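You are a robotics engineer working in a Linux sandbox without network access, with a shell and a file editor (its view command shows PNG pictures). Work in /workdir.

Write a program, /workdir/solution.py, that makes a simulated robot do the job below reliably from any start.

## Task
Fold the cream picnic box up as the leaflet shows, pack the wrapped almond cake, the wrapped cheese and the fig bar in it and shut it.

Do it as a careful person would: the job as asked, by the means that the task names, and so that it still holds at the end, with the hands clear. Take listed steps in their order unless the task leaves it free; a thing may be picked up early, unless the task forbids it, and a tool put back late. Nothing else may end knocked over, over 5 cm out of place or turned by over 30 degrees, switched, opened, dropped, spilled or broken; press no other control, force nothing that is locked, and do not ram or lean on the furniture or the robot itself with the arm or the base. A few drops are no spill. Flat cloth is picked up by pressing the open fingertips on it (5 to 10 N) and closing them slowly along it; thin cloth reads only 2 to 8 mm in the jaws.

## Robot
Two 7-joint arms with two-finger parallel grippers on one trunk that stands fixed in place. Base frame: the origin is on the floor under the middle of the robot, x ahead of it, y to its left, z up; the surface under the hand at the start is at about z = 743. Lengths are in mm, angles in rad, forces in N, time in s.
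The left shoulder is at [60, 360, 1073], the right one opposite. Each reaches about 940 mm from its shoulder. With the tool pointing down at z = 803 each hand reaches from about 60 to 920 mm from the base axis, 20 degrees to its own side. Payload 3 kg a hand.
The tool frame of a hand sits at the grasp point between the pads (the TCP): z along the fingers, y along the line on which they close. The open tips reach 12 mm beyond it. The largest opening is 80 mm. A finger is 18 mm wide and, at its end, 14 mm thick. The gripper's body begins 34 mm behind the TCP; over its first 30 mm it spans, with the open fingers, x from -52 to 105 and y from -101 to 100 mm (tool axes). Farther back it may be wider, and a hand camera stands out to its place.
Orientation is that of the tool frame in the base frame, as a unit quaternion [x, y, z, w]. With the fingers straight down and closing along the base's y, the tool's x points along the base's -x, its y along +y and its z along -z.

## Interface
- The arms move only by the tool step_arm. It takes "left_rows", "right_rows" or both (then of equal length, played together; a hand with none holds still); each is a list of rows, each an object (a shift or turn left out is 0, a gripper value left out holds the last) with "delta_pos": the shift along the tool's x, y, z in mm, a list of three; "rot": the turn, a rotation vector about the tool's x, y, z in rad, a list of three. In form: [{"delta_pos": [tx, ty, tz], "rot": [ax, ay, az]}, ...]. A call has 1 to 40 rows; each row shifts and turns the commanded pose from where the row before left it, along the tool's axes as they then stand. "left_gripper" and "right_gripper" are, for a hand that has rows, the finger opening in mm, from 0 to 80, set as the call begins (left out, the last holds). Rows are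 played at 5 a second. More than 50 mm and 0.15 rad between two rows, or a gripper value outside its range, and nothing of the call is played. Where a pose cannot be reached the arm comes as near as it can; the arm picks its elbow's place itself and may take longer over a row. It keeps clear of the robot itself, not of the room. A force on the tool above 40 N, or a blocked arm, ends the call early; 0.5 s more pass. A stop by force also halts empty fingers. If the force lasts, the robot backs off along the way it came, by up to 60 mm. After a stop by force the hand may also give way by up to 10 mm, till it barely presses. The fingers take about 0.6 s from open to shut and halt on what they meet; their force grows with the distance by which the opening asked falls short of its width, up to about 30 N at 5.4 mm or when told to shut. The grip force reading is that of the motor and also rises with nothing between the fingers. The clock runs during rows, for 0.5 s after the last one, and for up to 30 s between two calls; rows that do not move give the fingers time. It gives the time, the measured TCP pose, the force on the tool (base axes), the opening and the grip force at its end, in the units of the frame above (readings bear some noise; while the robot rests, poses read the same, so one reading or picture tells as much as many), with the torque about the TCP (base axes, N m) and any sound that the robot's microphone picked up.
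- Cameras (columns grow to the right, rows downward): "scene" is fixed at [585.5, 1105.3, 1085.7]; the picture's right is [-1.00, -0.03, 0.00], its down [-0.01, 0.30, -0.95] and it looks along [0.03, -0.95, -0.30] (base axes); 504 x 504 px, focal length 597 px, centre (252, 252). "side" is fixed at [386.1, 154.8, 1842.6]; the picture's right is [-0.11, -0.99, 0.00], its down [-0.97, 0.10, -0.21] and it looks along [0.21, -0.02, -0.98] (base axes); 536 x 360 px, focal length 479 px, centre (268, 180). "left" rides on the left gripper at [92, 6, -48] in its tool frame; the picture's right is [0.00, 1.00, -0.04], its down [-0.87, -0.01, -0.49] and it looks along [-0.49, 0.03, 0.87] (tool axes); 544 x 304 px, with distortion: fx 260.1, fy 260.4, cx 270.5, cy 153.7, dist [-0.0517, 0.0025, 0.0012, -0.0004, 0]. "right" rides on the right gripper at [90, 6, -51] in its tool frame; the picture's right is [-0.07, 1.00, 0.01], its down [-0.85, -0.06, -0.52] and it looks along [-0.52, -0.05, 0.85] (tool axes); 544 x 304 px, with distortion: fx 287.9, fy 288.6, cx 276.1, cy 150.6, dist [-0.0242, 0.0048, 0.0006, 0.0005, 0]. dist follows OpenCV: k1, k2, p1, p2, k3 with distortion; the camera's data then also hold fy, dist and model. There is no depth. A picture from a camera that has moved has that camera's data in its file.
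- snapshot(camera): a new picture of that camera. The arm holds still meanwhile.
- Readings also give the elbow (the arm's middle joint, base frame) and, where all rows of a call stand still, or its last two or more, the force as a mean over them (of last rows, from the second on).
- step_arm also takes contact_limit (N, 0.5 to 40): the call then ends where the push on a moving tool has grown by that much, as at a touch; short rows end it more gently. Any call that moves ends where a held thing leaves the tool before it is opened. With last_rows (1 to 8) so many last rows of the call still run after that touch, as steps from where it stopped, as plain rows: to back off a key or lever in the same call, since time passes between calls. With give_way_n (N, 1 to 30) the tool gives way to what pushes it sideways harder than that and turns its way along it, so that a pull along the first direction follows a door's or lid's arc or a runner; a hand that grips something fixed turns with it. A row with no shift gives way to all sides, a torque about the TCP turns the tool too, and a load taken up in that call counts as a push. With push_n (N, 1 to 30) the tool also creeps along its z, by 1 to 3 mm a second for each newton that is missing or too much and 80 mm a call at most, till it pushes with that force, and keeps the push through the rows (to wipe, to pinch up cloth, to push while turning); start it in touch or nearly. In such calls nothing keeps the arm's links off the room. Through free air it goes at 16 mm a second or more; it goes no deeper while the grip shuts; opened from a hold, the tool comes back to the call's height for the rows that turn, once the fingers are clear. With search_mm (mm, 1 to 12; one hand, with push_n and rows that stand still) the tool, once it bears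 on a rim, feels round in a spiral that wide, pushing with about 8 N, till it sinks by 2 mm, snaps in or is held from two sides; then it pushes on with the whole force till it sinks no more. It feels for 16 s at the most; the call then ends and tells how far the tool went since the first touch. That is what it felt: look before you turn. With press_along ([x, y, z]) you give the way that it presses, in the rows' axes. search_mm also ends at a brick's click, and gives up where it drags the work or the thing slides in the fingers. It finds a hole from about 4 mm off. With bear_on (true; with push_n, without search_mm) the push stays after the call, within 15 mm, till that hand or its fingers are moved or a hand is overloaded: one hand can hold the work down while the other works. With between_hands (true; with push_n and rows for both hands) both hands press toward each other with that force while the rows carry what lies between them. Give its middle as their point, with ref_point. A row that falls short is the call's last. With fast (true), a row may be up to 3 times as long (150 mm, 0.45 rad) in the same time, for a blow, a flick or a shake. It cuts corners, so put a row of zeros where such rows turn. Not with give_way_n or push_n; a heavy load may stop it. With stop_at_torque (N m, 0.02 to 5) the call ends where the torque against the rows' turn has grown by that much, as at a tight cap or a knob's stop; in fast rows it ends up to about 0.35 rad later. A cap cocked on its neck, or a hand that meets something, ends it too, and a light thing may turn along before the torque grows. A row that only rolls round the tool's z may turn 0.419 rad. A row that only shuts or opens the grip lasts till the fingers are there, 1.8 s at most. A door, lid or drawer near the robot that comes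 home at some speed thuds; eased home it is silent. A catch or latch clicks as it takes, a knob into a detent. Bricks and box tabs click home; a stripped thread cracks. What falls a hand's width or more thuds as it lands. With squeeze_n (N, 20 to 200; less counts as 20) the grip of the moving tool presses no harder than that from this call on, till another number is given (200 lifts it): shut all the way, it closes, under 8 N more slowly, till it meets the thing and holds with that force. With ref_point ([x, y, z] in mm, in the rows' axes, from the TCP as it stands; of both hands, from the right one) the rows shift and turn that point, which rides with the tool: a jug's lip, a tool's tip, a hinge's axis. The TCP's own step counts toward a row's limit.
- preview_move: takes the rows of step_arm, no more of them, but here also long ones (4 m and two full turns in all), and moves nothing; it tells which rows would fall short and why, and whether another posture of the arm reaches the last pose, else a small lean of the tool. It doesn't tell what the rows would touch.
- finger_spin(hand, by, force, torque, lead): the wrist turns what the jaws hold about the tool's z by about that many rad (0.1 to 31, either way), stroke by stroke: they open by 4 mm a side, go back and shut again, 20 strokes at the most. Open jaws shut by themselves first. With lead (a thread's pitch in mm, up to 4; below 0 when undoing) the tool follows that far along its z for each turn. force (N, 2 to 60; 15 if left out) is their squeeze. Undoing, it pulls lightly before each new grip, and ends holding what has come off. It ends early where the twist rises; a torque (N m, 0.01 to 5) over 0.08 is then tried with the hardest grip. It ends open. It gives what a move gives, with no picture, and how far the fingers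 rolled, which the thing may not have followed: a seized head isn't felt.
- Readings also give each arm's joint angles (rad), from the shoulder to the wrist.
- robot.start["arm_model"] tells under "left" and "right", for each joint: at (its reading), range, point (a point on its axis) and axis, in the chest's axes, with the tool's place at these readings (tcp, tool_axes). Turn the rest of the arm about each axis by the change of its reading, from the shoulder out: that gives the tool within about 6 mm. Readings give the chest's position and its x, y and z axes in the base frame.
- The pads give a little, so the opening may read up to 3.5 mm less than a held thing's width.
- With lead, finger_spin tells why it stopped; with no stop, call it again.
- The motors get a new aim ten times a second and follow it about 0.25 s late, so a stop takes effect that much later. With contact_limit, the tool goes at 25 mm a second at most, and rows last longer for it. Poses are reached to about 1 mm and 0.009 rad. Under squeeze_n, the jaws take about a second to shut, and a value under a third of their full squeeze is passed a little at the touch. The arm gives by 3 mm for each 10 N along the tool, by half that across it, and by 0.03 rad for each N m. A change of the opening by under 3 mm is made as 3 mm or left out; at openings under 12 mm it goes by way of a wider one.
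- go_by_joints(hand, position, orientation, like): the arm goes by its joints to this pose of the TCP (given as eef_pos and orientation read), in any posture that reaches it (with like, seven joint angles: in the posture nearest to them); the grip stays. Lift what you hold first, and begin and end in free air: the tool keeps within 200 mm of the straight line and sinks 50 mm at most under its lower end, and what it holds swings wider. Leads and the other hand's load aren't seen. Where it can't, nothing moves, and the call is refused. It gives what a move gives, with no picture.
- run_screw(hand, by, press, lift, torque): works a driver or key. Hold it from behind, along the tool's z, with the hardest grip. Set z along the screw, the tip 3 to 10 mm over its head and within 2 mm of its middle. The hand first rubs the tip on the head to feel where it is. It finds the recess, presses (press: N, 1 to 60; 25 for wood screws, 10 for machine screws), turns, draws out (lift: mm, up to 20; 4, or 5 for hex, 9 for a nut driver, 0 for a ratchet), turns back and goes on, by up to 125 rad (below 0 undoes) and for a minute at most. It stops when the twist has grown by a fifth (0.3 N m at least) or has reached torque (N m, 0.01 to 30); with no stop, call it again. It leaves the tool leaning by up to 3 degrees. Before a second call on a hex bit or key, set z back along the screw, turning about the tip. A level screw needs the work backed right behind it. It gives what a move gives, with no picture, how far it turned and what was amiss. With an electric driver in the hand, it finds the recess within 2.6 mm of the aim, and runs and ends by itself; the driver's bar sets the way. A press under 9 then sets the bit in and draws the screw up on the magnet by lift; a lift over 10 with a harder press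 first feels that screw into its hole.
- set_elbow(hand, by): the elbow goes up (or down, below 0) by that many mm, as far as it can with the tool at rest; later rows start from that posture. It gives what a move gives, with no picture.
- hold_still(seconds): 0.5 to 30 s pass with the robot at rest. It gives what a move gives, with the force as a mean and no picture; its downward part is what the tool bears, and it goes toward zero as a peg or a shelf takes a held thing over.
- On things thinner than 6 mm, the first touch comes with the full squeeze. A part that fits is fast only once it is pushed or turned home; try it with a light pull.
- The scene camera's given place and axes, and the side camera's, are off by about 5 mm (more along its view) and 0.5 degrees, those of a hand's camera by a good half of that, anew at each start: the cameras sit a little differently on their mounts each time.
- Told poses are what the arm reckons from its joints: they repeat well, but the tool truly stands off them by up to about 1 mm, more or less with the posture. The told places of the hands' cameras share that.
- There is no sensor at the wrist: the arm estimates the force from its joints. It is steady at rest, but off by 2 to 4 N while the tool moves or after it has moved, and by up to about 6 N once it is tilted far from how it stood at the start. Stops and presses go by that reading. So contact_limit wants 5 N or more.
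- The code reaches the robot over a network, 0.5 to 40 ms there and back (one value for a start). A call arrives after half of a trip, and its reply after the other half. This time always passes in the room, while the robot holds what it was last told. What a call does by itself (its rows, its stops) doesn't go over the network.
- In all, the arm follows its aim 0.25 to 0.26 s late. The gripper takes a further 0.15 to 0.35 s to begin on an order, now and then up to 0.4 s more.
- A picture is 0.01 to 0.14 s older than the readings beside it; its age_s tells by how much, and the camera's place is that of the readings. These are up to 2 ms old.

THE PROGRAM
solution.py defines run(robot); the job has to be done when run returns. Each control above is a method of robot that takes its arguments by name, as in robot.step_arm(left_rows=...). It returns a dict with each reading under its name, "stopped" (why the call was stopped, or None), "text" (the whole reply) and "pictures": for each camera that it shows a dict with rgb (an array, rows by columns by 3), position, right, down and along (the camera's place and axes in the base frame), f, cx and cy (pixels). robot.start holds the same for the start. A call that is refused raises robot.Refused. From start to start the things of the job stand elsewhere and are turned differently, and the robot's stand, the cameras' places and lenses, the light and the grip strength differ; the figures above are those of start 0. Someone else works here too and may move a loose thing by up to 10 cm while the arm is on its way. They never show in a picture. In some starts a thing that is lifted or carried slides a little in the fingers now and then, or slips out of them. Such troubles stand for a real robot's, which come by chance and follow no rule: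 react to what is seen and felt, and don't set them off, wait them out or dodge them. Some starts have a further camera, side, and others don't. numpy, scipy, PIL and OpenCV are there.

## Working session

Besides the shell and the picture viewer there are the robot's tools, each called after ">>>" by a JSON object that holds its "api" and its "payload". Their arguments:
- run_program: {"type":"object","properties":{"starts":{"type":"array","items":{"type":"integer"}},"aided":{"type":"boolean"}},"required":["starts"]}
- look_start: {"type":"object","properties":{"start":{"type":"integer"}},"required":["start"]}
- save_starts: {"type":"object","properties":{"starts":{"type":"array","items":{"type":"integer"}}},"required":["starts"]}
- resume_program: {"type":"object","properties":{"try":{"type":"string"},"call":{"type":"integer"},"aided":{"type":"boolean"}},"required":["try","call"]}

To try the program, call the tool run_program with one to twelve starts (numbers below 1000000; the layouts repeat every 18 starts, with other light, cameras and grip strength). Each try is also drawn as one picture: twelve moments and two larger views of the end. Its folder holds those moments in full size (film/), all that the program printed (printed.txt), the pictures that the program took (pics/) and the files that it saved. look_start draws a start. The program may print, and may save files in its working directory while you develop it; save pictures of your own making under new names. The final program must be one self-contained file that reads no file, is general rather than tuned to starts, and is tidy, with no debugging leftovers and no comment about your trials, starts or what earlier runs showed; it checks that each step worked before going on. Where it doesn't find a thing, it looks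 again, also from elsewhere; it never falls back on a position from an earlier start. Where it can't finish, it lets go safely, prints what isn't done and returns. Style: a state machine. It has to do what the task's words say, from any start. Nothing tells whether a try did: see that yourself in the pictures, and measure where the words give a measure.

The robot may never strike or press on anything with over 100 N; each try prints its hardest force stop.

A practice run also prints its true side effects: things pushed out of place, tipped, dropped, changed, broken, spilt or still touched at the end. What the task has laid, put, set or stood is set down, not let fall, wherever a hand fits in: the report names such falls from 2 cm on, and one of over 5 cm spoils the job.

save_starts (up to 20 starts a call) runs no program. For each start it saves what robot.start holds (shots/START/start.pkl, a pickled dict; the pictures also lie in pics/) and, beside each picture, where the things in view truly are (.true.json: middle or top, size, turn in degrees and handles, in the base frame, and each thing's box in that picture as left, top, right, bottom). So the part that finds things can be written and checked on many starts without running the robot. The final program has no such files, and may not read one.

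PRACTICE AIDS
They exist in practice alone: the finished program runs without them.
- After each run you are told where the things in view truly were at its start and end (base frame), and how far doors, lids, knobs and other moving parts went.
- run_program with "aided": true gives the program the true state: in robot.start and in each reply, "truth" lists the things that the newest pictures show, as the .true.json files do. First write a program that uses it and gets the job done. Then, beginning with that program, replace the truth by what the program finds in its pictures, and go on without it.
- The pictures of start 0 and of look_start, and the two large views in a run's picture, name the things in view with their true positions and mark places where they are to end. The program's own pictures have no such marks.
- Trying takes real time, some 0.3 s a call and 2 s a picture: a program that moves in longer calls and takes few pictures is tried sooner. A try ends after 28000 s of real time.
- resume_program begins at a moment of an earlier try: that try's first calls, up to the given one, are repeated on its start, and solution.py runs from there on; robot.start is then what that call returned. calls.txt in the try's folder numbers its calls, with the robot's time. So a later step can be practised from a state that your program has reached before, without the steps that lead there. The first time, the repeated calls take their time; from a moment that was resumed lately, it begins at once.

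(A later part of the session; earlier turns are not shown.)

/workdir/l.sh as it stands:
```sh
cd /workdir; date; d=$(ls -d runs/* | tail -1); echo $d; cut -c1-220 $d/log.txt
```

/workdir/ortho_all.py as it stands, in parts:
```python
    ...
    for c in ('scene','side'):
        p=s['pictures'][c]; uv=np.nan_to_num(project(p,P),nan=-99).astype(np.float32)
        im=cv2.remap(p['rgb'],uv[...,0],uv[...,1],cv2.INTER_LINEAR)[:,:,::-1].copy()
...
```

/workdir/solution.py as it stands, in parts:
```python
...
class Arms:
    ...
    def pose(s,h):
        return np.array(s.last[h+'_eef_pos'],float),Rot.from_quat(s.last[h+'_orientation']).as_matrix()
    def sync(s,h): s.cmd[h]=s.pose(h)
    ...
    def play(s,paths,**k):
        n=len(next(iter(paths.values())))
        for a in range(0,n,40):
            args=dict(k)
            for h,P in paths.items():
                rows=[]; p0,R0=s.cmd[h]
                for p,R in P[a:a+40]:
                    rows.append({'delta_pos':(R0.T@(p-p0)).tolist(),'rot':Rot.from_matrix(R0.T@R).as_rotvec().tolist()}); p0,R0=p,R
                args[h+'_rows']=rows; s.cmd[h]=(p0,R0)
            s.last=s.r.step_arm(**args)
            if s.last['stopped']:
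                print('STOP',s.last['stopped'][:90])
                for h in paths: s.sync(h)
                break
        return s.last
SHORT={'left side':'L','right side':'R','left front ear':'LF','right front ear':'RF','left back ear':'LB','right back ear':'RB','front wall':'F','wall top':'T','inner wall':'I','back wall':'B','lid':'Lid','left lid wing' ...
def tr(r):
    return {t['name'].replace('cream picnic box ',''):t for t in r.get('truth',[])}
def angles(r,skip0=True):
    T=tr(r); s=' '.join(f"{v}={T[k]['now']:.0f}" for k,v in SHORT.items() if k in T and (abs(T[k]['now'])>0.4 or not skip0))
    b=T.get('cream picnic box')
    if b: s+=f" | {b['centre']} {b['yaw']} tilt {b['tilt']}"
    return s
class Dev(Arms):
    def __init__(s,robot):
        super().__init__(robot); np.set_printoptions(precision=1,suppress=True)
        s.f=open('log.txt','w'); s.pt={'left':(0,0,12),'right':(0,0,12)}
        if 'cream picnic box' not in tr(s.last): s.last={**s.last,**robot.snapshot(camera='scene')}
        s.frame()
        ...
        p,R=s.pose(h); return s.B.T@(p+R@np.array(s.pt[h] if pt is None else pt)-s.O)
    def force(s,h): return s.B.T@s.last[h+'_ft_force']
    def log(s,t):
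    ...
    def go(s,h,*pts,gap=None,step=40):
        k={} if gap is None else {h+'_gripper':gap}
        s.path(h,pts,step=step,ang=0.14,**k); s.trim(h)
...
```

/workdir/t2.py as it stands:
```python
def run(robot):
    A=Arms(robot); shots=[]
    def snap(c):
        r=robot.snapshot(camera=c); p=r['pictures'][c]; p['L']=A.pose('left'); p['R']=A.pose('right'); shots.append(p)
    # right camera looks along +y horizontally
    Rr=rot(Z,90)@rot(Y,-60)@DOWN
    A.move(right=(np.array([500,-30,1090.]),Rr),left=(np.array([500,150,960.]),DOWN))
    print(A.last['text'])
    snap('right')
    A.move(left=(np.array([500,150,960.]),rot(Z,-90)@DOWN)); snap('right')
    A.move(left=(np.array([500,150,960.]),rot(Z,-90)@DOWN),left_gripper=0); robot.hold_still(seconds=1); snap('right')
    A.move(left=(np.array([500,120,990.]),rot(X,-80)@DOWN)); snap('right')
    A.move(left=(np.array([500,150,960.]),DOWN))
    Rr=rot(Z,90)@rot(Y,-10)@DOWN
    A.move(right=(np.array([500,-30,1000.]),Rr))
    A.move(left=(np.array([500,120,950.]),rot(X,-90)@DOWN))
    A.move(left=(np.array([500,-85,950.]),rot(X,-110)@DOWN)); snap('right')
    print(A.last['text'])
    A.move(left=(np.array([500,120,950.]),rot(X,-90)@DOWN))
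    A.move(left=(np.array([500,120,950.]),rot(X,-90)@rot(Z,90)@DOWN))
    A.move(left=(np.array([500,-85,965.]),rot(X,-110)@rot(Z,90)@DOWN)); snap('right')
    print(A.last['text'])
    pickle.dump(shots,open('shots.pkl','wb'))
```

View /workdir/v/a.png

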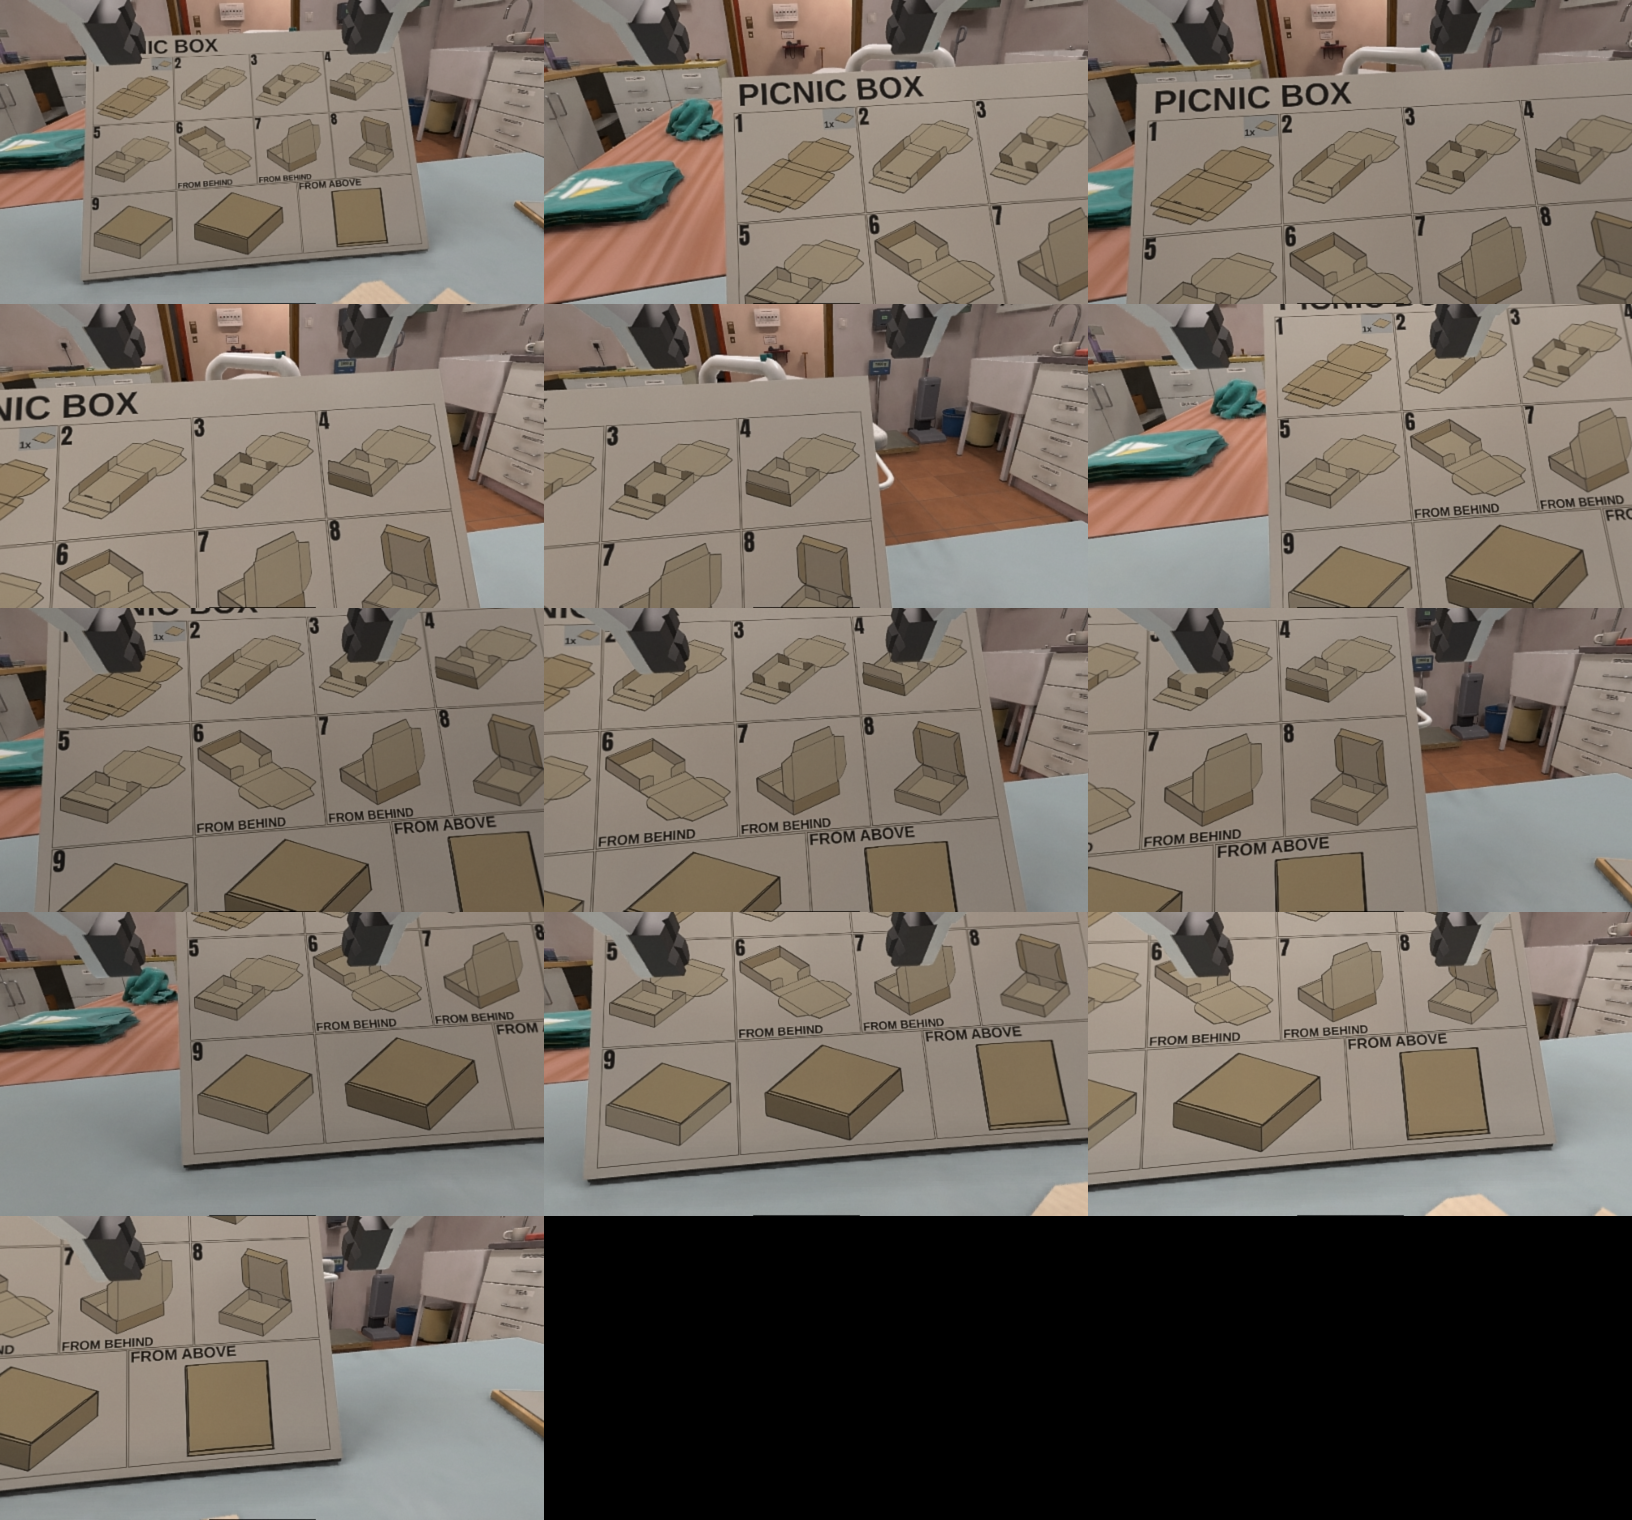

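```bash
cd /workdir && cat > lib1.py <<'EOF'
import numpy as np, cv2, pickle
from scipy.spatial.transform import Rotation as Rot
def unit(v):
    v=np.asarray(v,float); return v/np.linalg.norm(v)
def rot(axis,deg): return Rot.from_rotvec(unit(axis)*np.radians(deg)).as_matrix()
def rvec(R): return Rot.from_matrix(R).as_rotvec()
sind=lambda a:np.sin(np.radians(a))
cosd=lambda a:np.cos(np.radians(a))
X,Y,Z=np.eye(3); I3=np.eye(3)
DOWN=np.diag([-1.,1.,-1.]); L,R_='left','right'; TIP=(0,0,12)
SHORT={'left side':'L','right side':'R','left front ear':'LF','right front ear':'RF','left back ear':'LB','right back ear':'RB','front wall':'F','wall top':'T','inner wall':'I','back wall':'B','lid':'Lid','left lid wing':'LW','right lid wing':'RW','lid flap':'Fl'}
def tr(r): return {t['name'].replace('cream picnic box ',''):t for t in r.get('truth',[])}
class Dev:
    def __init__(s,robot):
        np.set_printoptions(precision=1,suppress=True,linewidth=200)
        s.r=robot; s.last=dict(robot.start); s.cmd={}; s.sync(); s.n=0; s.trace=[]
        s.f=open('log.txt','w'); s.pt={L:TIP,R_:TIP}; s.shown={}; s.O=np.zeros(3); s.B=I3; s.pics=[]
        if RESUME:
            s.n=RESUME['n']; s.cmd={h:(np.array(p),np.array(R)) for h,(p,R) in RESUME['cmd'].items()}; s.O=np.array(RESUME['O']); s.B=np.array(RESUME['B'])
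        if 'cream picnic box' not in tr(s.last): s.look()
        if not RESUME:
            s.O[2]=tr(s.last)['cream picnic box']['centre'][2]-1.7; s.fine()
    def call(s,name,**k):
        s.last={**s.last,'stopped':None,**getattr(s.r,name)(**k)}; s.n+=1
        t=s.last.get('text','')
        for w in ('click','thud','crack','sound','short'):
            if w in t and not s.last['stopped']: i=t.index(w); s.say('  TEXT',t[max(0,i-80):i+160].replace('\n',' ')); break
        if s.last['stopped']: s.say('  STOP',s.last['stopped'][:400]); s.sync()
        s.trace.append(dict(n=s.n,cmd=dict(s.cmd),O=s.O.copy(),B=s.B.copy(),last={k:v for k,v in s.last.items() if k!='pictures'}))
        return s.last
    def end(s):
        pickle.dump(s.trace,open('trace.pkl','wb'))
        if s.pics: pickle.dump(s.pics,open('shots.pkl','wb'))
    def pose(s,h): return np.array(s.last[h+'_eef_pos'],float),Rot.from_quat(s.last[h+'_orientation']).as_matrix()
    def sync(s):
        for h in (L,R_): s.cmd[h]=s.pose(h)
    def play(s,paths,**k):
        n=len(next(iter(paths.values())))
        for a in range(0,n,40):
            args=dict(k)
            for h,P in paths.items():
                rows=[]; p0,R0=s.cmd[h]
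                for p,R in P[a:a+40]:
                    rows.append({'delta_pos':(R0.T@(p-p0)).tolist(),'rot':rvec(R0.T@R).tolist()}); p0,R0=p,R
                args[h+'_rows']=rows; s.cmd[h]=(p0,R0)
            if s.call('step_arm',**args)['stopped']: return False
        return True
    def rows(s,h,pts,step,ang):
        p0,R0=s.cmd[h]; out=[]
        for p,R in pts:
            rv=rvec(R0.T@R); n=max(1,int(np.ceil(np.linalg.norm(p-p0)/step)),int(np.ceil(np.linalg.norm(rv)/ang)))
            out+=[(p0+(p-p0)*i/n,R0@Rot.from_rotvec(rv*i/n).as_matrix()) for i in range(1,n+1)]; p0,R0=p,R
        return out
    def go(s,h,*pts,step=40,ang=0.14,gap=None,**k):
        if gap is not None: k[h+'_gripper']=gap
        return s.play({h:s.rows(h,pts,step,ang)},**k)
    def both(s,l,r,step=40,ang=0.14,**k):
        a=s.rows(L,l,step,ang); b=s.rows(R_,r,step,ang); n=max(len(a),len(b))
        return s.play({L:a+a[-1:]*(n-len(a)),R_:b+b[-1:]*(n-len(b))},**k)
    def P(s,x,y,z,R=I3,pt=TIP):
        R=s.B@R@DOWN; return s.O+s.B@np.array([x,y,z])-R@np.array(pt),R
    def tip(s,h,pt=None):
        p,R=s.pose(h); return s.B.T@(p+R@np.array(s.pt[h] if pt is None else pt)-s.O)
    def force(s,h): return s.B.T@s.last[h+'_ft_force']
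    def ang(s,k):
        T=tr(s.last); return next((T[n]['now'] for n,v in SHORT.items() if v==k and n in T),None)
    def state(s,full=False):
        T=tr(s.last); o=[]
        d={v:f"{T[k]['now']:.0f}".replace('-0','0') for k,v in SHORT.items() if k in T}
        b=T.get('cream picnic box')
        if b: d['box']=f"{[int(x) for x in b['centre']]}/{b['yaw']:.0f}/{b['tilt']}".replace(' ','')
        for k,v in d.items():
            if v!=s.shown.get(k,'0') or (full and v!='0'): o.append(k+'='+v)
            s.shown[k]=v
        return ' '.join(o)
    def log(s,t,hs='lr',full=False):
        f=lambda v:','.join(f'{x:.1f}' for x in v); g=lambda v:','.join(f'{x:.0f}' for x in v)
        s.say(s.n,t,*[f"{h[0].upper()}({f(s.tip(h))}) F({g(s.force(h))})" for h in (L,R_) if h[0] in hs],s.state(full))
    def say(s,*a): print(*a,file=s.f,flush=True)
    def off(s,h,d):
        p,R=s.cmd[h]; return p+s.B@np.array(d,float),R
    def grip(s,h,gap,**k): s.play({h:[s.cmd[h]]},**{h+'_gripper':gap},**k)
    def look(s,c='scene',keep=False):
        s.call('snapshot',camera=c)
        if keep: s.pics.append(dict(s.last['pictures'][c],truth=tr(s.last),n=s.n,cam=c))
    def fine(s):
        T=tr(s.last); M={'left side':(-96.5,0),'right side':(96.5,0),'front wall':(0,-101.6),'back wall':(0,101.5)}
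        m=[(0,0)]+[v for k,v in M.items() if k in T]; w=[T['cream picnic box']['centre'][:2]]+[T[k]['pivot'][:2] for k in M if k in T]
        m=np.array(m)@[1,1j]; w=np.array(w)@[1,1j]; y=T['cream picnic box']['yaw']
        if len(m)>2:
            d=(np.degrees(np.angle(np.sum((w-w.mean())*np.conj(m-m.mean()))))-y+180)%360-180; y+=np.clip(d,-.5,.5)
        o=w.mean()-np.exp(1j*np.radians(y))*m.mean(); s.O[:2]=o.real,o.imag; s.B=rot(Z,y)
def run(robot):
    A=Dev(robot)
    try: main(A,A.P)
    finally: A.end()
EOF
cat > b.py <<'EOF'
import sys,pickle,glob,numpy as np
# b.py files... [@try:call]
src=[a for a in sys.argv[1:] if a[0]!='@']; res=None
for a in sys.argv[1:]:
    if a[0]=='@':
        t,c=a[1:].split(':'); d=glob.glob(f'runs/{int(t):03d}_*')[0]
        e=[e for e in pickle.load(open(d+'/trace.pkl','rb')) if e['n']==int(c)][0]
        res=dict(n=e['n'],cmd={h:(p.tolist(),R.tolist()) for h,(p,R) in e['cmd'].items()},O=e['O'].tolist(),B=e['B'].tolist()); print(d)
open('solution.py','w').write(f'RESUME={res!r}\n'+''.join(open(f).read() for f in ['lib1.py']+src))
EOF
cat > t7.py <<'EOF'
def main(A,P):
    A.go(L,P(0,60,12)); A.go(L,P(0,60,2),step=2); A.log('pressed','l')
    p=A.tip(L)
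    for (x,y,w) in ((482,242,6),(512,242,6),(512,242,16),(550,260,6),(520,250,6)):
        A.sync(); z=A.tip(L)[2]
        A.O[:2]=x,y; A.B=rot(Z,w)
        A.go(L,P(0,60,z-0.7),step=5,ang=0.03,push_n=5); A.log(f'drag{x,y,w}','l')
    A.sync(); A.go(L,A.off(L,(0,0,50)),step=15); A.fine(); A.sync()
    RL=rot(X,-42)@rot(Z,90)
    R,pt,pre=rot(Y,-2.8)@rot(Z,90),(0,40,12),10
    A.pt[R_]=pt; y=-45
    A.both([P(-10,40,50,RL),P(-10,40,15,RL)],[P(-165,-100,100,R,pt)])
    A.go(L,P(-10,40,-1,RL),step=3); A.log('hold')
    A.go(R_,P(-153,y,25,R,pt)); A.go(R_,P(-153,y,5,R,pt),step=8); A.log('above')
    A.go(R_,P(-153,y,-1.5,R,pt),step=2); A.log('table')
    z0=A.tip(R_)[2]-0.3
    A.go(R_,P(-148+pre,y,z0,R,pt),step=2); A.log('edge')
    arc=lambda a,r,dz:P(-(96.5+r*cosd(a)),y,z0+r*sind(a)+dz,R,pt)
    for b in (12,24,36,48):
        A.go(R_,*[arc(a,51.5-pre,min(a,15)*.3) for a in range(b-8,b+1,4)]); A.log(f'arc{b}')
    A.go(R_,arc(36,46,2),arc(30,51,0),arc(30,60,0),step=3); A.log('released')
    A.go(R_,P(-152,y,8,R,pt),step=8)
    for b in (45,60,75,90):
        A.go(R_,*[arc(a,49,-12) for a in range(b-10,b+1,5)],step=5); A.log(f'push{b}')
    A.go(R_,P(-125,y,36,R,pt),step=4); A.log('released')
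    for x in (-88,-84,-80,-76):
        A.go(R_,P(x,y,40,R,pt),step=4); A.log(f'push{x}')
        A.go(R_,P(-115,y,40,R,pt),step=4); A.log('released')
        if A.ang('L')>86: break
    A.call('hold_still',seconds=10); A.log('still')
EOF
python3 b.py t7.py
```

```text
(no output)
```

>>> {"api": "run_program", "payload": {"starts": [3], "aided": true}}

```text
start 3: the program ran to its end; ended at 71 s after 34 calls; force stops 0; side effects: wj box is still touched; picture: runs/014_start3/film.png
truly, at the start (base frame, mm): cream picnic box middle [482.0, 212.0, 741.0], turned 6.0 degrees; wrapped almond cake middle [440.0, -116.0, 760.0], turned -125.0 degrees; cream picnic box inside top [482.0, 214.0, 742.0], turned 6.0 degrees; wrapped cheese middle [520.0, -169.0, 758.0], turned -46.0 degrees; fig bar middle [561.0, -233.0, 757.0], turned -134.0 degrees; picnic serving board middle [510.0, -172.0, 744.0], turned 50.0 degrees; cream picnic box back wall middle [469.0, 339.0, 741.0], turned to -0.0 degrees (shut 90.0, open 0.0); cream picnic box right back ear middle [591.0, 351.0, 741.0], turned to 0.0 degrees (shut 90.0, open 0.0); cream picnic box right side middle [603.0, 225.0, 741.0], turned to 0.0 degrees (shut 90.0, open 0.0); cream picnic box left back ear middle [348.0, 326.0, 741.0], turned to 0.0 degrees (shut 90.0, open 0.0); cream picnic box lid middle [457.0, 460.0, 741.0], turned to 0.0 degrees (shut 90.0, open 0.0); cream picnic box left side middle [360.0, 200.0, 741.0], turned to 0.0 degrees (shut 90.0, open 0.0); cream picnic box right lid wing middle [568.0, 475.0, 741.0], turned to 0.0 degrees (shut 90.0, open 0.0); cream picnic box front wall middle [495.0, 86.0, 741.0], turned to -0.0 degrees (shut 90.0, open 0.0);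 cream picnic box inner wall middle [500.0, 29.0, 741.0], turned to 0.0 degrees (shut 90.0, open 0.0); cream picnic box right front ear middle [616.0, 98.0, 741.0], turned to -0.0 degrees (shut 90.0, open 0.0)
truly, at the end (base frame, mm): cream picnic box middle [502.0, 227.0, 741.0], turned 6.0 degrees; wrapped almond cake middle [440.0, -116.0, 760.0], turned -125.0 degrees; cream picnic box inside top [501.0, 229.0, 742.0], turned 6.0 degrees; wrapped cheese middle [520.0, -169.0, 758.0], turned -46.0 degrees; fig bar middle [561.0, -233.0, 757.0], turned -134.0 degrees; cream picnic box left side middle [380.0, 214.0, 741.0], turned to 0.0 degrees (shut 90.0, open 0.0); cream picnic box back wall middle [488.0, 353.0, 741.0], turned to 0.0 degrees (shut 90.0, open 0.0); cream picnic box left front ear middle [394.0, 87.0, 741.0], turned to 0.0 degrees (shut 90.0, open 0.0); cream picnic box front wall middle [515.0, 100.0, 741.0], turned to 0.0 degrees (shut 90.0, open 0.0); cream picnic box left back ear middle [367.0, 340.0, 741.0], turned to 0.0 degrees (shut 90.0, open 0.0); cream picnic box right side middle [623.0, 240.0, 741.0], turned to 0.0 degrees (shut 90.0, open 0.0); cream picnic box wall top middle [518.0, 72.0, 741.0], turned to -0.0 degrees (shut 90.0, open 0.0); cream picnic box right back ear middle [609.0, 366.0, 741.0], turned to 0.0 degrees (shut 90.0, open 0.0); cream picnic box inner wall middle [521.0, 43.0, 741.0], turned to -0.0 degrees (shut 90.0, open 0.0); cream picnic box lid middle [475.0, 475.0, 741.0], turned to -0.0 degrees (shut 90.0, open 0.0); cream picnic box right front ear middle [637.0, 113.0, 741.0], turned to 0.0 degrees (shut 90.0, open 0.0)
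truly, parts that move: cream picnic box back wall turns from 90 (shut) to 0 (open) degrees: -0 at the start, -0 to -0 on the way, 0 at the end; cream picnic box right back ear turns from 90 (shut) to 0 (open) degrees: 0 at the start, 0 to 0 on the way, 0 at the end; cream picnic box right side turns from 90 (shut) to 0 (open) degrees: 0 at the start, 0 to 0 on the way, 0 at the end; cream picnic box left back ear turns from 90 (shut) to 0 (open) degrees: 0 at the start, 0 to 0 on the way, 0 at the end; cream picnic box lid turns from 90 (shut) to 0 (open) degrees: 0 at the start, 0 to 0 on the way, -0 at the end; cream picnic box left side turns from 90 (shut) to 0 (open) degrees: 0 at the start, 0 to 11.7 on the way, 0 at the end; cream picnic box right lid wing turns from 90 (shut) to 0 (open) degrees: 0 at the start, 0 to 0 on the way, 0 at the end; cream picnic box front wall turns from 90 (shut) to 0 (open) degrees: -0 at the start, -0 to -0 on the way, 0 at the end
```

```bash
cd /workdir && sed -i 's/cut -c1-220/cut -c1-420/' l.sh && sh l.sh
```

```text
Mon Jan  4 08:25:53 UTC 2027
runs/014_start3
2 pressed L(-0.4,60.0,2.7) F(1,0,1) box=[482,212,741]/6/0
3 drag(482, 242, 6) L(0.7,60.3,2.7) F(-0,-0,4) box=[483,223,741]/6/0
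4 drag(512, 242, 6) L(0.0,59.3,2.6) F(-4,1,7) box=[498,223,741]/6/0
5 drag(512, 242, 16) L(1.2,59.7,2.6) F(3,1,5) box=[493,222,741]/7/0
6 drag(550, 260, 6) L(-1.1,60.5,2.5) F(-1,-0,4) box=[515,230,741]/6/0
7 drag(520, 250, 6) L(1.0,60.7,2.7) F(2,1,5) box=[499,225,741]/5/0
10 hold L(-9.9,39.3,8.0) F(-7,-2,35) R(-165.9,-100.0,100.7) F(-1,1,-1) 
12 above L(-9.8,39.3,8.0) F(-6,-2,35) R(-153.5,-45.4,5.4) F(-1,0,-1) 
13 table L(-9.8,39.3,8.0) F(-6,-2,35) R(-153.6,-44.9,0.8) F(-1,1,2) 
14 edge L(-7.8,40.6,8.1) F(-1,-0,32) R(-143.8,-45.4,0.6) F(-13,-1,1) box=[501,227,741]/6/0
15 arc12 L(-7.6,40.7,8.1) F(-1,-3,32) R(-142.4,-45.6,10.9) F(-11,-0,-4) L=12 box=[502,227,741]/6/0
16 arc24 L(-7.4,40.8,8.1) F(-1,-3,33) R(-135.0,-45.3,22.9) F(-2,0,-2) L=0
17 arc36 L(-7.4,40.8,8.1) F(-1,-3,33) R(-130.4,-45.6,30.0) F(-1,1,-2) 
18 arc48 L(-7.4,40.8,8.1) F(-1,-3,33) R(-124.8,-44.7,36.9) F(-1,-0,-2) 
19 released L(-7.4,40.8,8.1) F(-1,-3,33) R(-148.5,-45.0,30.9) F(0,0,-2) 
21 push45 L(-7.4,40.8,8.1) F(-1,-3,33) R(-131.8,-45.8,24.1) F(-2,-1,-2) 
22 push60 L(-7.4,40.8,8.1) F(-1,-3,33) R(-121.5,-45.1,31.7) F(-1,-1,-2) 
23 push75 L(-7.4,40.8,8.1) F(-1,-3,33) R(-109.6,-45.5,36.6) F(-1,0,-2) 
24 push90 L(-7.4,40.8,8.1) F(-1,-3,33) R(-97.1,-45.4,38.0) F(-2,1,-2) 
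25 released L(-7.4,40.8,8.1) F(-1,-3,32) R(-125.2,-45.3,36.9) F(-0,1,-2) 
26 push-88 L(-7.4,40.8,8.1) F(-1,-3,33) R(-88.7,-45.1,40.3) F(-2,-0,0) 
27 released L(-7.4,40.8,8.1) F(-1,-3,32) R(-115.8,-45.1,40.6) F(1,-0,-0) 
28 push-84 L(-7.4,40.8,8.1) F(-1,-3,33) R(-84.4,-45.8,40.7) F(-1,1,-1) 
29 released L(-7.4,40.9,8.1) F(-1,-3,33) R(-116.0,-45.2,40.5) F(-0,0,0) 
30 push-80 L(-7.4,40.9,8.1) F(-1,-3,33) R(-80.7,-45.2,40.1) F(-1,1,-1) 
31 released L(-7.4,40.9,8.1) F(-1,-3,33) R(-115.9,-44.7,40.0) F(-0,1,-0) 
32 push-76 L(-7.4,40.9,8.1) F(-1,-3,33) R(-76.9,-45.0,39.8) F(-0,-0,-1) 
33 released L(-7.4,40.9,8.1) F(-1,-3,33) R(-116.0,-44.9,40.3) F(-0,1,-2) 
34 still L(-7.4,40.9,8.1) F(-1,-3,33) R(-115.9,-45.0,40.3) F(-0,1,-2) 
```

```bash
cd /workdir && cat > t8.py <<'EOF'
RL=rot(X,-42)@rot(Z,90)
def hold(A,h,x,y,R,n=30,z=15):
    P=A.P; A.go(h,P(x,y,z,R)); f0=A.force(h)[2]
    A.go(h,P(x,y,z-11,R),step=3)
    for i in range(4):
        f=A.force(h)[2]-f0
        if f>n-3: break
        d=A.tip(h)[2]-(A.cmd[h][0]+A.cmd[h][1]@TIP-A.O)[2]
        k=f/d if f>5 and d>1.5 else 5
        A.go(h,A.off(h,(0,0,-min(5,(n-f)/max(k,2)))),step=2)
    A.log('hold')
def side(A,sg,pre=15):
    P=A.P; h=R_; R=rot(Y,2.8*sg)@rot(Z,90); pt=(0,-40*sg,12); A.pt[h]=pt; y=-38
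    A.both([P(-10*sg,25,70,RL)],[P(sg*153,y-30,80,R,pt)],left_gripper=80,right_gripper=80)
    hold(A,L,-10*sg,25,RL)
    A.go(h,P(sg*153,y,25,R,pt)); A.go(h,P(sg*153,y,5,R,pt),step=8); A.log('above')
    A.go(h,P(sg*153,y,-1.5,R,pt),step=2); A.log('table')
    z0=A.tip(h)[2]-0.3
    A.go(h,P(sg*(148-pre),y,z0,R,pt),step=2); A.log('edge')
    arc=lambda a,r,dz:P(sg*(96.5+r*cosd(a)),y,z0+r*sind(a)+dz,R,pt)
    for b in (12,24,36,48):
        A.go(h,*[arc(a,51.5-pre,min(a,15)*.3) for a in range(b-8,b+1,4)]); A.log(f'arc{b}')
    A.go(h,arc(36,46,2),arc(30,51,0),arc(30,60,0),step=3); A.log('released')
    k='LR'[sg>0]
    if A.ang(k)<8: return False
    y=-60
    A.go(h,P(sg*152,y,8,R,pt),step=8)
    for b in (45,60,75,90):
        A.go(h,*[arc(a,49,-12) for a in range(b-10,b+1,5)],step=5); A.log(f'push{b}','r')
    A.go(h,P(sg*125,y,36,R,pt),step=4); A.log('released','r')
    for x in (84,80,76,72,68):
        A.go(h,P(sg*x,y,40,R,pt),step=4); A.log(f'push{x}','r')
        A.go(h,P(sg*115,y,40,R,pt),step=4); A.log('released','r')
        if A.ang(k)>86: break
    A.both([A.off(L,(0,20,40)),P(0,150,150,RL)],[A.off(h,(0,0,40))],step=20); A.fine()
    return True
def drag(A,x,y,w):
    P=A.P; h=R_; A.pt[h]=TIP; R=rot(Z,90)
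    A.go(h,P(-96.5,0,75,R),gap=40); A.go(h,P(-96.5,0,25,R),step=15); A.grip(h,0); A.log('gripped','r'); A.say(A.last['right_finger_gap'],A.last['right_gripper_force'])
    A.O[:2]=x,y; A.B=rot(Z,w)
    A.go(h,P(-96.5,0,26,R),step=10,ang=0.05); A.log('dragged','r')
    A.grip(h,40); A.go(h,P(-96.5,0,80,R),step=20); A.log('let go','r'); A.fine()
def main(A,P):
    if not side(A,-1): return
    drag(A,540,260,-10); drag(A,510,250,5)
    side(A,1)
EOF
python3 b.py t8.py
```

```text
(no output)
```

>>> {"api": "run_program", "payload": {"starts": [3], "aided": true}}

```text
start 3: the program ran to its end; ended at 19 s after 13 calls; force stops 1, the hardest at 40 N; side effects: wj box is still touched; picture: runs/015_start3/film.png
truly, at the start (base frame, mm): cream picnic box middle [482.0, 212.0, 741.0], turned 6.0 degrees; wrapped almond cake middle [440.0, -116.0, 760.0], turned -125.0 degrees; cream picnic box inside top [482.0, 214.0, 742.0], turned 6.0 degrees; wrapped cheese middle [520.0, -169.0, 758.0], turned -46.0 degrees; fig bar middle [561.0, -233.0, 757.0], turned -134.0 degrees; picnic serving board middle [510.0, -172.0, 744.0], turned 50.0 degrees; cream picnic box back wall middle [469.0, 339.0, 741.0], turned to -0.0 degrees (shut 90.0, open 0.0); cream picnic box right back ear middle [591.0, 351.0, 741.0], turned to 0.0 degrees (shut 90.0, open 0.0); cream picnic box right side middle [603.0, 225.0, 741.0], turned to 0.0 degrees (shut 90.0, open 0.0); cream picnic box left back ear middle [348.0, 326.0, 741.0], turned to 0.0 degrees (shut 90.0, open 0.0); cream picnic box lid middle [457.0, 460.0, 741.0], turned to 0.0 degrees (shut 90.0, open 0.0); cream picnic box left side middle [360.0, 200.0, 741.0], turned to 0.0 degrees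 (shut 90.0, open 0.0); cream picnic box right lid wing middle [568.0, 475.0, 741.0], turned to 0.0 degrees (shut 90.0, open 0.0); cream picnic box front wall middle [495.0, 86.0, 741.0], turned to -0.0 degrees (shut 90.0, open 0.0); cream picnic box inner wall middle [500.0, 29.0, 741.0], turned to 0.0 degrees (shut 90.0, open 0.0); cream picnic box right front ear middle [616.0, 98.0, 741.0], turned to -0.0 degrees (shut 90.0, open 0.0)
truly, at the end (base frame, mm): cream picnic box middle [493.0, 215.0, 741.0], turned 7.0 degrees; wrapped almond cake middle [440.0, -116.0, 760.0], turned -125.0 degrees; cream picnic box inside top [493.0, 217.0, 742.0], turned 7.0 degrees; wrapped cheese middle [520.0, -169.0, 758.0], turned -46.0 degrees; fig bar middle [561.0, -233.0, 757.0], turned -134.0 degrees; cream picnic box left side middle [372.0, 200.0, 741.0], turned to 1.4 degrees (shut 90.0, open 0.0); cream picnic box back wall middle [477.0, 342.0, 741.0], turned to 0.0 degrees (shut 90.0, open 0.0); cream picnic box left front ear middle [388.0, 73.0, 741.0], turned to 0.0 degrees (shut 90.0, open 0.0); cream picnic box right side middle [614.0, 231.0, 741.0], turned to 0.0 degrees (shut 90.0, open 0.0); cream picnic box right back ear middle [598.0, 357.0, 741.0], turned to 0.0 degrees (shut 90.0, open 0.0); cream picnic box left back ear middle [356.0, 325.0, 741.0], turned to 0.0 degrees (shut 90.0, open 0.0); cream picnic box front wall middle [509.0, 89.0, 741.0], turned to 0.0 degrees (shut 90.0, open 0.0); cream picnic box wall top middle [513.0, 61.0, 741.0], turned to -0.0 degrees (shut 90.0, open 0.0); cream picnic box inner wall middle [517.0, 32.0, 741.0], turned to 0.0 degrees (shut 90.0, open 0.0); cream picnic box right front ear middle [630.0, 105.0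, 741.0], turned to 0.0 degrees (shut 90.0, open 0.0); cream picnic box lid middle [461.0, 463.0, 741.0], turned to -0.0 degrees (shut 90.0, open 0.0)
truly, parts that move: cream picnic box back wall turns from 90 (shut) to 0 (open) degrees: -0 at the start, -0 to -0 on the way, 0 at the end; cream picnic box right back ear turns from 90 (shut) to 0 (open) degrees: 0 at the start, 0 to 0 on the way, 0 at the end; cream picnic box right side turns from 90 (shut) to 0 (open) degrees: 0 at the start, 0 to 0 on the way, 0 at the end; cream picnic box left back ear turns from 90 (shut) to 0 (open) degrees: 0 at the start, 0 to 0 on the way, 0 at the end; cream picnic box lid turns from 90 (shut) to 0 (open) degrees: 0 at the start, 0 to 0 on the way, -0 at the end; cream picnic box left side turns from 90 (shut) to 0 (open) degrees: 0 at the start, 0 to 1.4 on the way, 1.4 at the end; cream picnic box right lid wing turns from 90 (shut) to 0 (open) degrees: 0 at the start, 0 to 0 on the way, 0 at the end; cream picnic box front wall turns from 90 (shut) to 0 (open) degrees: -0 at the start, -0 to -0 on the way, 0 at the end
```

```bash
cd /workdir && sh l.sh
```

```text
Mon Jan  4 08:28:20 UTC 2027
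runs/015_start3
4 hold L(10.1,25.4,7.9) F(-7,-2,30) R(-153.8,-68.2,80.1) F(-1,0,1) box=[482,212,741]/6/0
6 above L(10.1,25.4,7.9) F(-7,-2,30) R(-153.7,-38.3,4.8) F(-3,0,-1) 
7 table L(10.2,25.4,7.9) F(-7,-2,30) R(-153.9,-38.2,0.8) F(-2,-1,2) 
  STOP stopped in row 8 (left hand): the force on the tool passed its limit at 40 N (the readings are from after the stop); the commanded pose is now the measured one
8 edge L(11.6,26.3,8.3) F(-1,1,6) R(-145.2,-37.5,0.6) F(-1,-1,-0) box=[484,213,741]/6/0
9 arc12 L(11.5,25.8,8.5) F(0,-1,6) R(-132.9,-38.1,11.3) F(-1,-1,-1) L=1 box=[493,215,741]/7/0
10 arc24 L(11.5,25.7,8.5) F(-0,-2,6) R(-130.4,-38.9,19.5) F(-1,-0,-1) 
11 arc36 L(11.5,25.7,8.5) F(-0,-2,6) R(-126.6,-38.7,25.7) F(-1,-0,-1) 
12 arc48 L(11.5,25.8,8.5) F(-0,-1,6) R(-121.9,-38.2,32.7) F(-0,0,-0) 
13 released L(11.5,25.7,8.5) F(-0,-2,6) R(-149.0,-38.2,29.9) F(-1,2,-1) 
```

View /workdir/runs/015_start3/film.png

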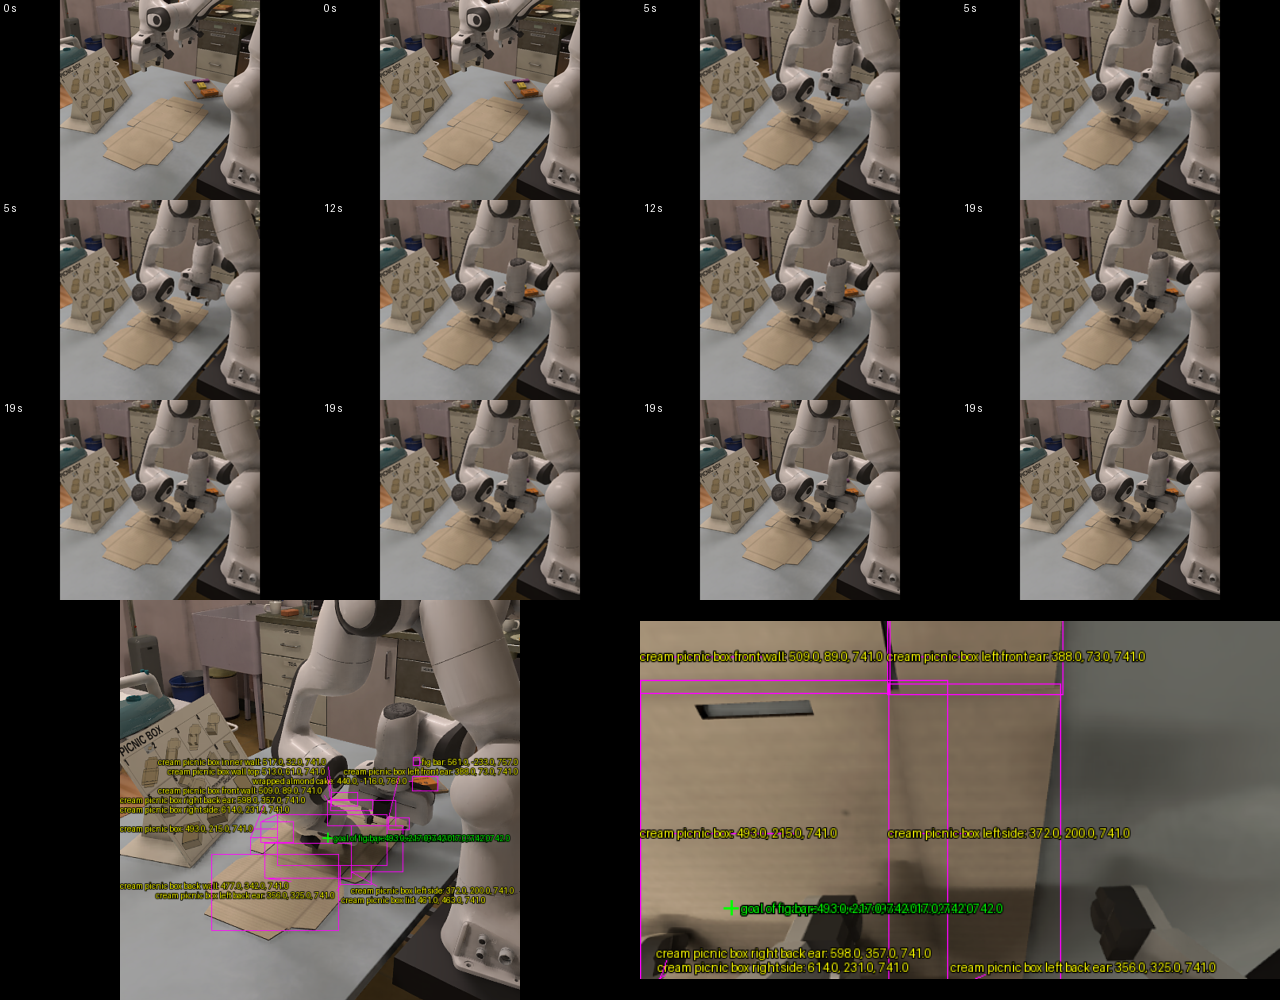

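```bash
cd /workdir && cat > kin.py <<'EOF'
import pickle,numpy as np
from scipy.spatial.transform import Rotation as Rot
S=pickle.load(open('/workdir/shots/3/start.pkl','rb'))
M=S['arm_model']; CH=np.array(S['chest position']),np.array(S['chest axes']).T
def fk(h,q):
    m=M[h]; R=CH[1].copy(); t=CH[0].copy(); ax=[];pt=[]
    for j,a in zip(m['joints'],q):
        u=np.array(j['axis']);p=np.array(j['point'])
        ax.append(R@u); pt.append(R@p+t)
        Q=Rot.from_rotvec(u/np.linalg.norm(u)*(a-j['at'])).as_matrix()
        t=t+R@(p-Q@p); R=R@Q
    tcp=R@np.array(m['tcp'])+t
    J=np.array([np.r_[np.cross(a,tcp-p)/1000,a] for a,p in zip(ax,pt)]).T
    return tcp,R@np.array(m['tool_axes']).T,J,np.array(pt),np.array(ax)
EOF
python3 -c "
from kin import *
np.set_printoptions(precision=2,suppress=True,linewidth=200)
print(M['left'])
for d,ns in (('014',(9,10,13,14,15,16)),('015',(2,3,4,7,8))):
  T=pickle.load(open(f'runs/{d}_start3/trace.pkl','rb'))
  for e in T:
    if e['n'] not in ns: continue
    for h in ('left','right'):
        r=e['last']; p,R=e['cmd'][h]
        dp=np.array(r[h+'_eef_pos'])-p; dr=Rot.from_matrix(Rot.from_quat(r[h+'_orientation']).as_matrix()@R.T).as_rotvec()
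        if np.linalg.norm(r[h+'_ft_force'])>4: print(d,e['n'],h,dp,np.degrees(dr),r[h+'_ft_force'],r[h+'_moment'],r[h+'_joint angles'])
print(T[7]['last']['text'])
"
```

```text
{'at': [0.08255, -0.18221, 0.06039, 2.41571, 0.01344, 0.90897, 0.13282], 'range': [[-2.86234, 2.86234], [-1.72788, 1.72788], [-2.86234, 2.86234], [0.10472, 3.03687], [-2.86234, 2.86234], [-0.57596, 3.12414], [-3.64774, 2.07694]], 'point': [[60.0, 360.0, 0.0], [60.0, 360.0, 0.0], [2.9, 364.7, 310.8], [83.2, 353.1, 325.7], [433.4, 305.0, 154.4], [433.4, 305.0, 154.4], [520.5, 293.3, 47.3]], 'axis': [[0.0, 0.0, -1.0], [0.0824, 0.9966, 0.0], [0.1807, -0.0149, -0.9834], [0.1414, 0.9899, 0.0109], [-0.7812, 0.1048, 0.6154], [0.1332, 0.9911, 0.0003], [0.0011, -0.0005, 1.0]], 'slides': [False, False, False, False, False, False, False], 'tcp': [520.4, 293.3, -52.7], 'tool_axes': [[-1.0, 0.0008, 0.0011], [0.0008, 1.0, 0.0005], [-0.0011, 0.0005, -1.0]]}
014 10 left [ 0.14 -0.61  8.98] [-0.33 -0.06 -0.04] [-6.4, -2.8, 35.1] [-0.03, 0.06, 0.22] [-0.342, 0.499, 0.365, 2.443, 1.312, 0.59, 0.394]
014 13 left [ 0.24 -0.61  8.98] [-0.41  0.01 -0.07] [-6.0, -2.7, 34.8] [-0.03, 0.05, 0.2] [-0.342, 0.499, 0.365, 2.443, 1.311, 0.59, 0.394]
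014 14 left [2.04 0.89 9.08] [-0.41 -0.02  0.29] [-1.2, -0.6, 32.2] [-0.17, 0.09, 0.33] [-0.344, 0.501, 0.365, 2.44, 1.314, 0.586, 0.398]
014 14 right [-5.59 -0.62 -0.44] [-0.49  0.67  0.23] [-13.2, -2.4, 0.6] [-0.33, 0.03, 0.11] [0.675, 0.787, 0.328, 1.85, -0.499, 0.569, -0.332]
014 15 left [2.24 0.99 9.08] [-0.41 -0.02  0.29] [-0.6, -3.0, 32.4] [-0.19, 0.09, 0.4] [-0.344, 0.501, 0.365, 2.44, 1.316, 0.588, 0.396]
014 15 right [-5.19 -0.9  -2.07] [-0.48  0.34  0.15] [-10.6, -1.2, -3.7] [-0.05, -0.13, -0.03] [0.672, 0.763, 0.333, 1.859, -0.494, 0.581, -0.333]
014 16 left [2.44 1.09 9.08] [-0.41  0.04  0.44] [-0.6, -3.3, 32.7] [-0.18, 0.1, 0.37] [-0.344, 0.501, 0.365, 2.44, 1.316, 0.588, 0.396]
015 3 left [0.   0.43 4.08] [-0.16  0.04 -0.11] [-3.7, -1.7, 14.6] [0.2, -0.14, 0.1] [0.005, 0.475, 0.093, 2.423, 1.463, 0.682, 0.379]
015 4 left [0.1  0.43 8.83] [-0.16  0.04 -0.11] [-7.2, -2.3, 30.0] [0.17, -0.03, 0.11] [0.003, 0.476, 0.093, 2.421, 1.463, 0.686, 0.377]
015 7 left [0.2  0.43 8.83] [-0.31  0.03 -0.12] [-6.9, -2.4, 30.2] [0.16, -0.02, 0.11] [0.003, 0.476, 0.093, 2.421, 1.461, 0.686, 0.377]
015 8 left [0. 0. 0.] [0. 0. 0.] [-1.3, 1.1, 6.2] [0.14, -0.21, 0.09] [0.002, 0.475, 0.093, 2.421, 1.459, 0.686, 0.38]
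t: 12.1
left_eef_pos: [490.1, 247.6, 756.5]
left_orientation: [0.692, -0.626, 0.267, 0.242]
left_ft_force: [-1.3, 1.1, 6.2]
left_moment: [0.14, -0.21, 0.09]
left_finger_gap: 79.9
left_gripper_force: 0.1
left_joint angles: [0.002, 0.475, 0.093, 2.421, 1.459, 0.686, 0.38]
left_elbow: [277.7, 352.2, 1316.9]
right_eef_pos: [380.5, 164.9, 753.4]
right_orientation: [0.744, -0.668, 0.014, -0.013]
right_ft_force: [-0.5, -1.4, -0.4]
right_moment: [0.02, -0.23, -0.06]
right_finger_gap: 79.9
right_gripper_force: 0.1
right_joint angles: [0.679, 0.756, 0.335, 1.915, -0.52, 0.536, -0.298]
right_elbow: [256.1, -167.1, 1248.9]
right joints allow a turn about the tool's z of: [3.316, -3.665]
chest position: [-0.1, 0.1, 1073.2]
chest axes: [[1.0, 0.0, 0.0001], [0.0, 1.0, 0.0], [-0.0001, 0.0, 1.0]]
stops so far: 1, the hardest at 40 N
stopped in row 8 (left hand): the force on the tool passed its limit at 40 N (the readings are from after the stop); the commanded pose is now the measured one
```

```bash
cd /workdir && cat > t9.py <<'EOF'
def main(A,P):
    for h,x,y,R,zc,name in ((L,-200,45,rot(Y,-2.8)@rot(Z,-90),2.4,'table'),(L,0,60,I3,2.7,'flat'),(L,0,25,rot(X,-42)@rot(Z,90),8.4,'edge'),(R_,0,-30,rot(X,18)@rot(Z,90),5.8,'redge')):
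        A.go(h,P(x,y,60,R),P(x,y,zc+6,R))
        for d in (2,4,6):
            out=[]
            for dx,dy in ((10,0),(10,10),(0,10),(0,0)):
                t=A.tip(h); A.go(h,P(t[0],t[1],zc-d,R),step=3); f=A.force(h)
                ok=A.go(h,P(x+dx,y+dy,zc-d,R),step=2)
                out.append(f"{f[2]:.0f}>"+(','.join(f'{v:.0f}' for v in A.force(h)) if ok else 'STOP'))
            A.say(name,d,*out,A.state())
        A.go(h,A.off(h,(0,0,30)),step=15); A.fine()
        if name=='edge': A.go(h,P(0,250,150))
EOF
sed -i "s/s.last\['stopped'\]\[:400\]/s.last['stopped'][:90]/" lib1.py; python3 b.py t9.py
```

```text
(no output)
```

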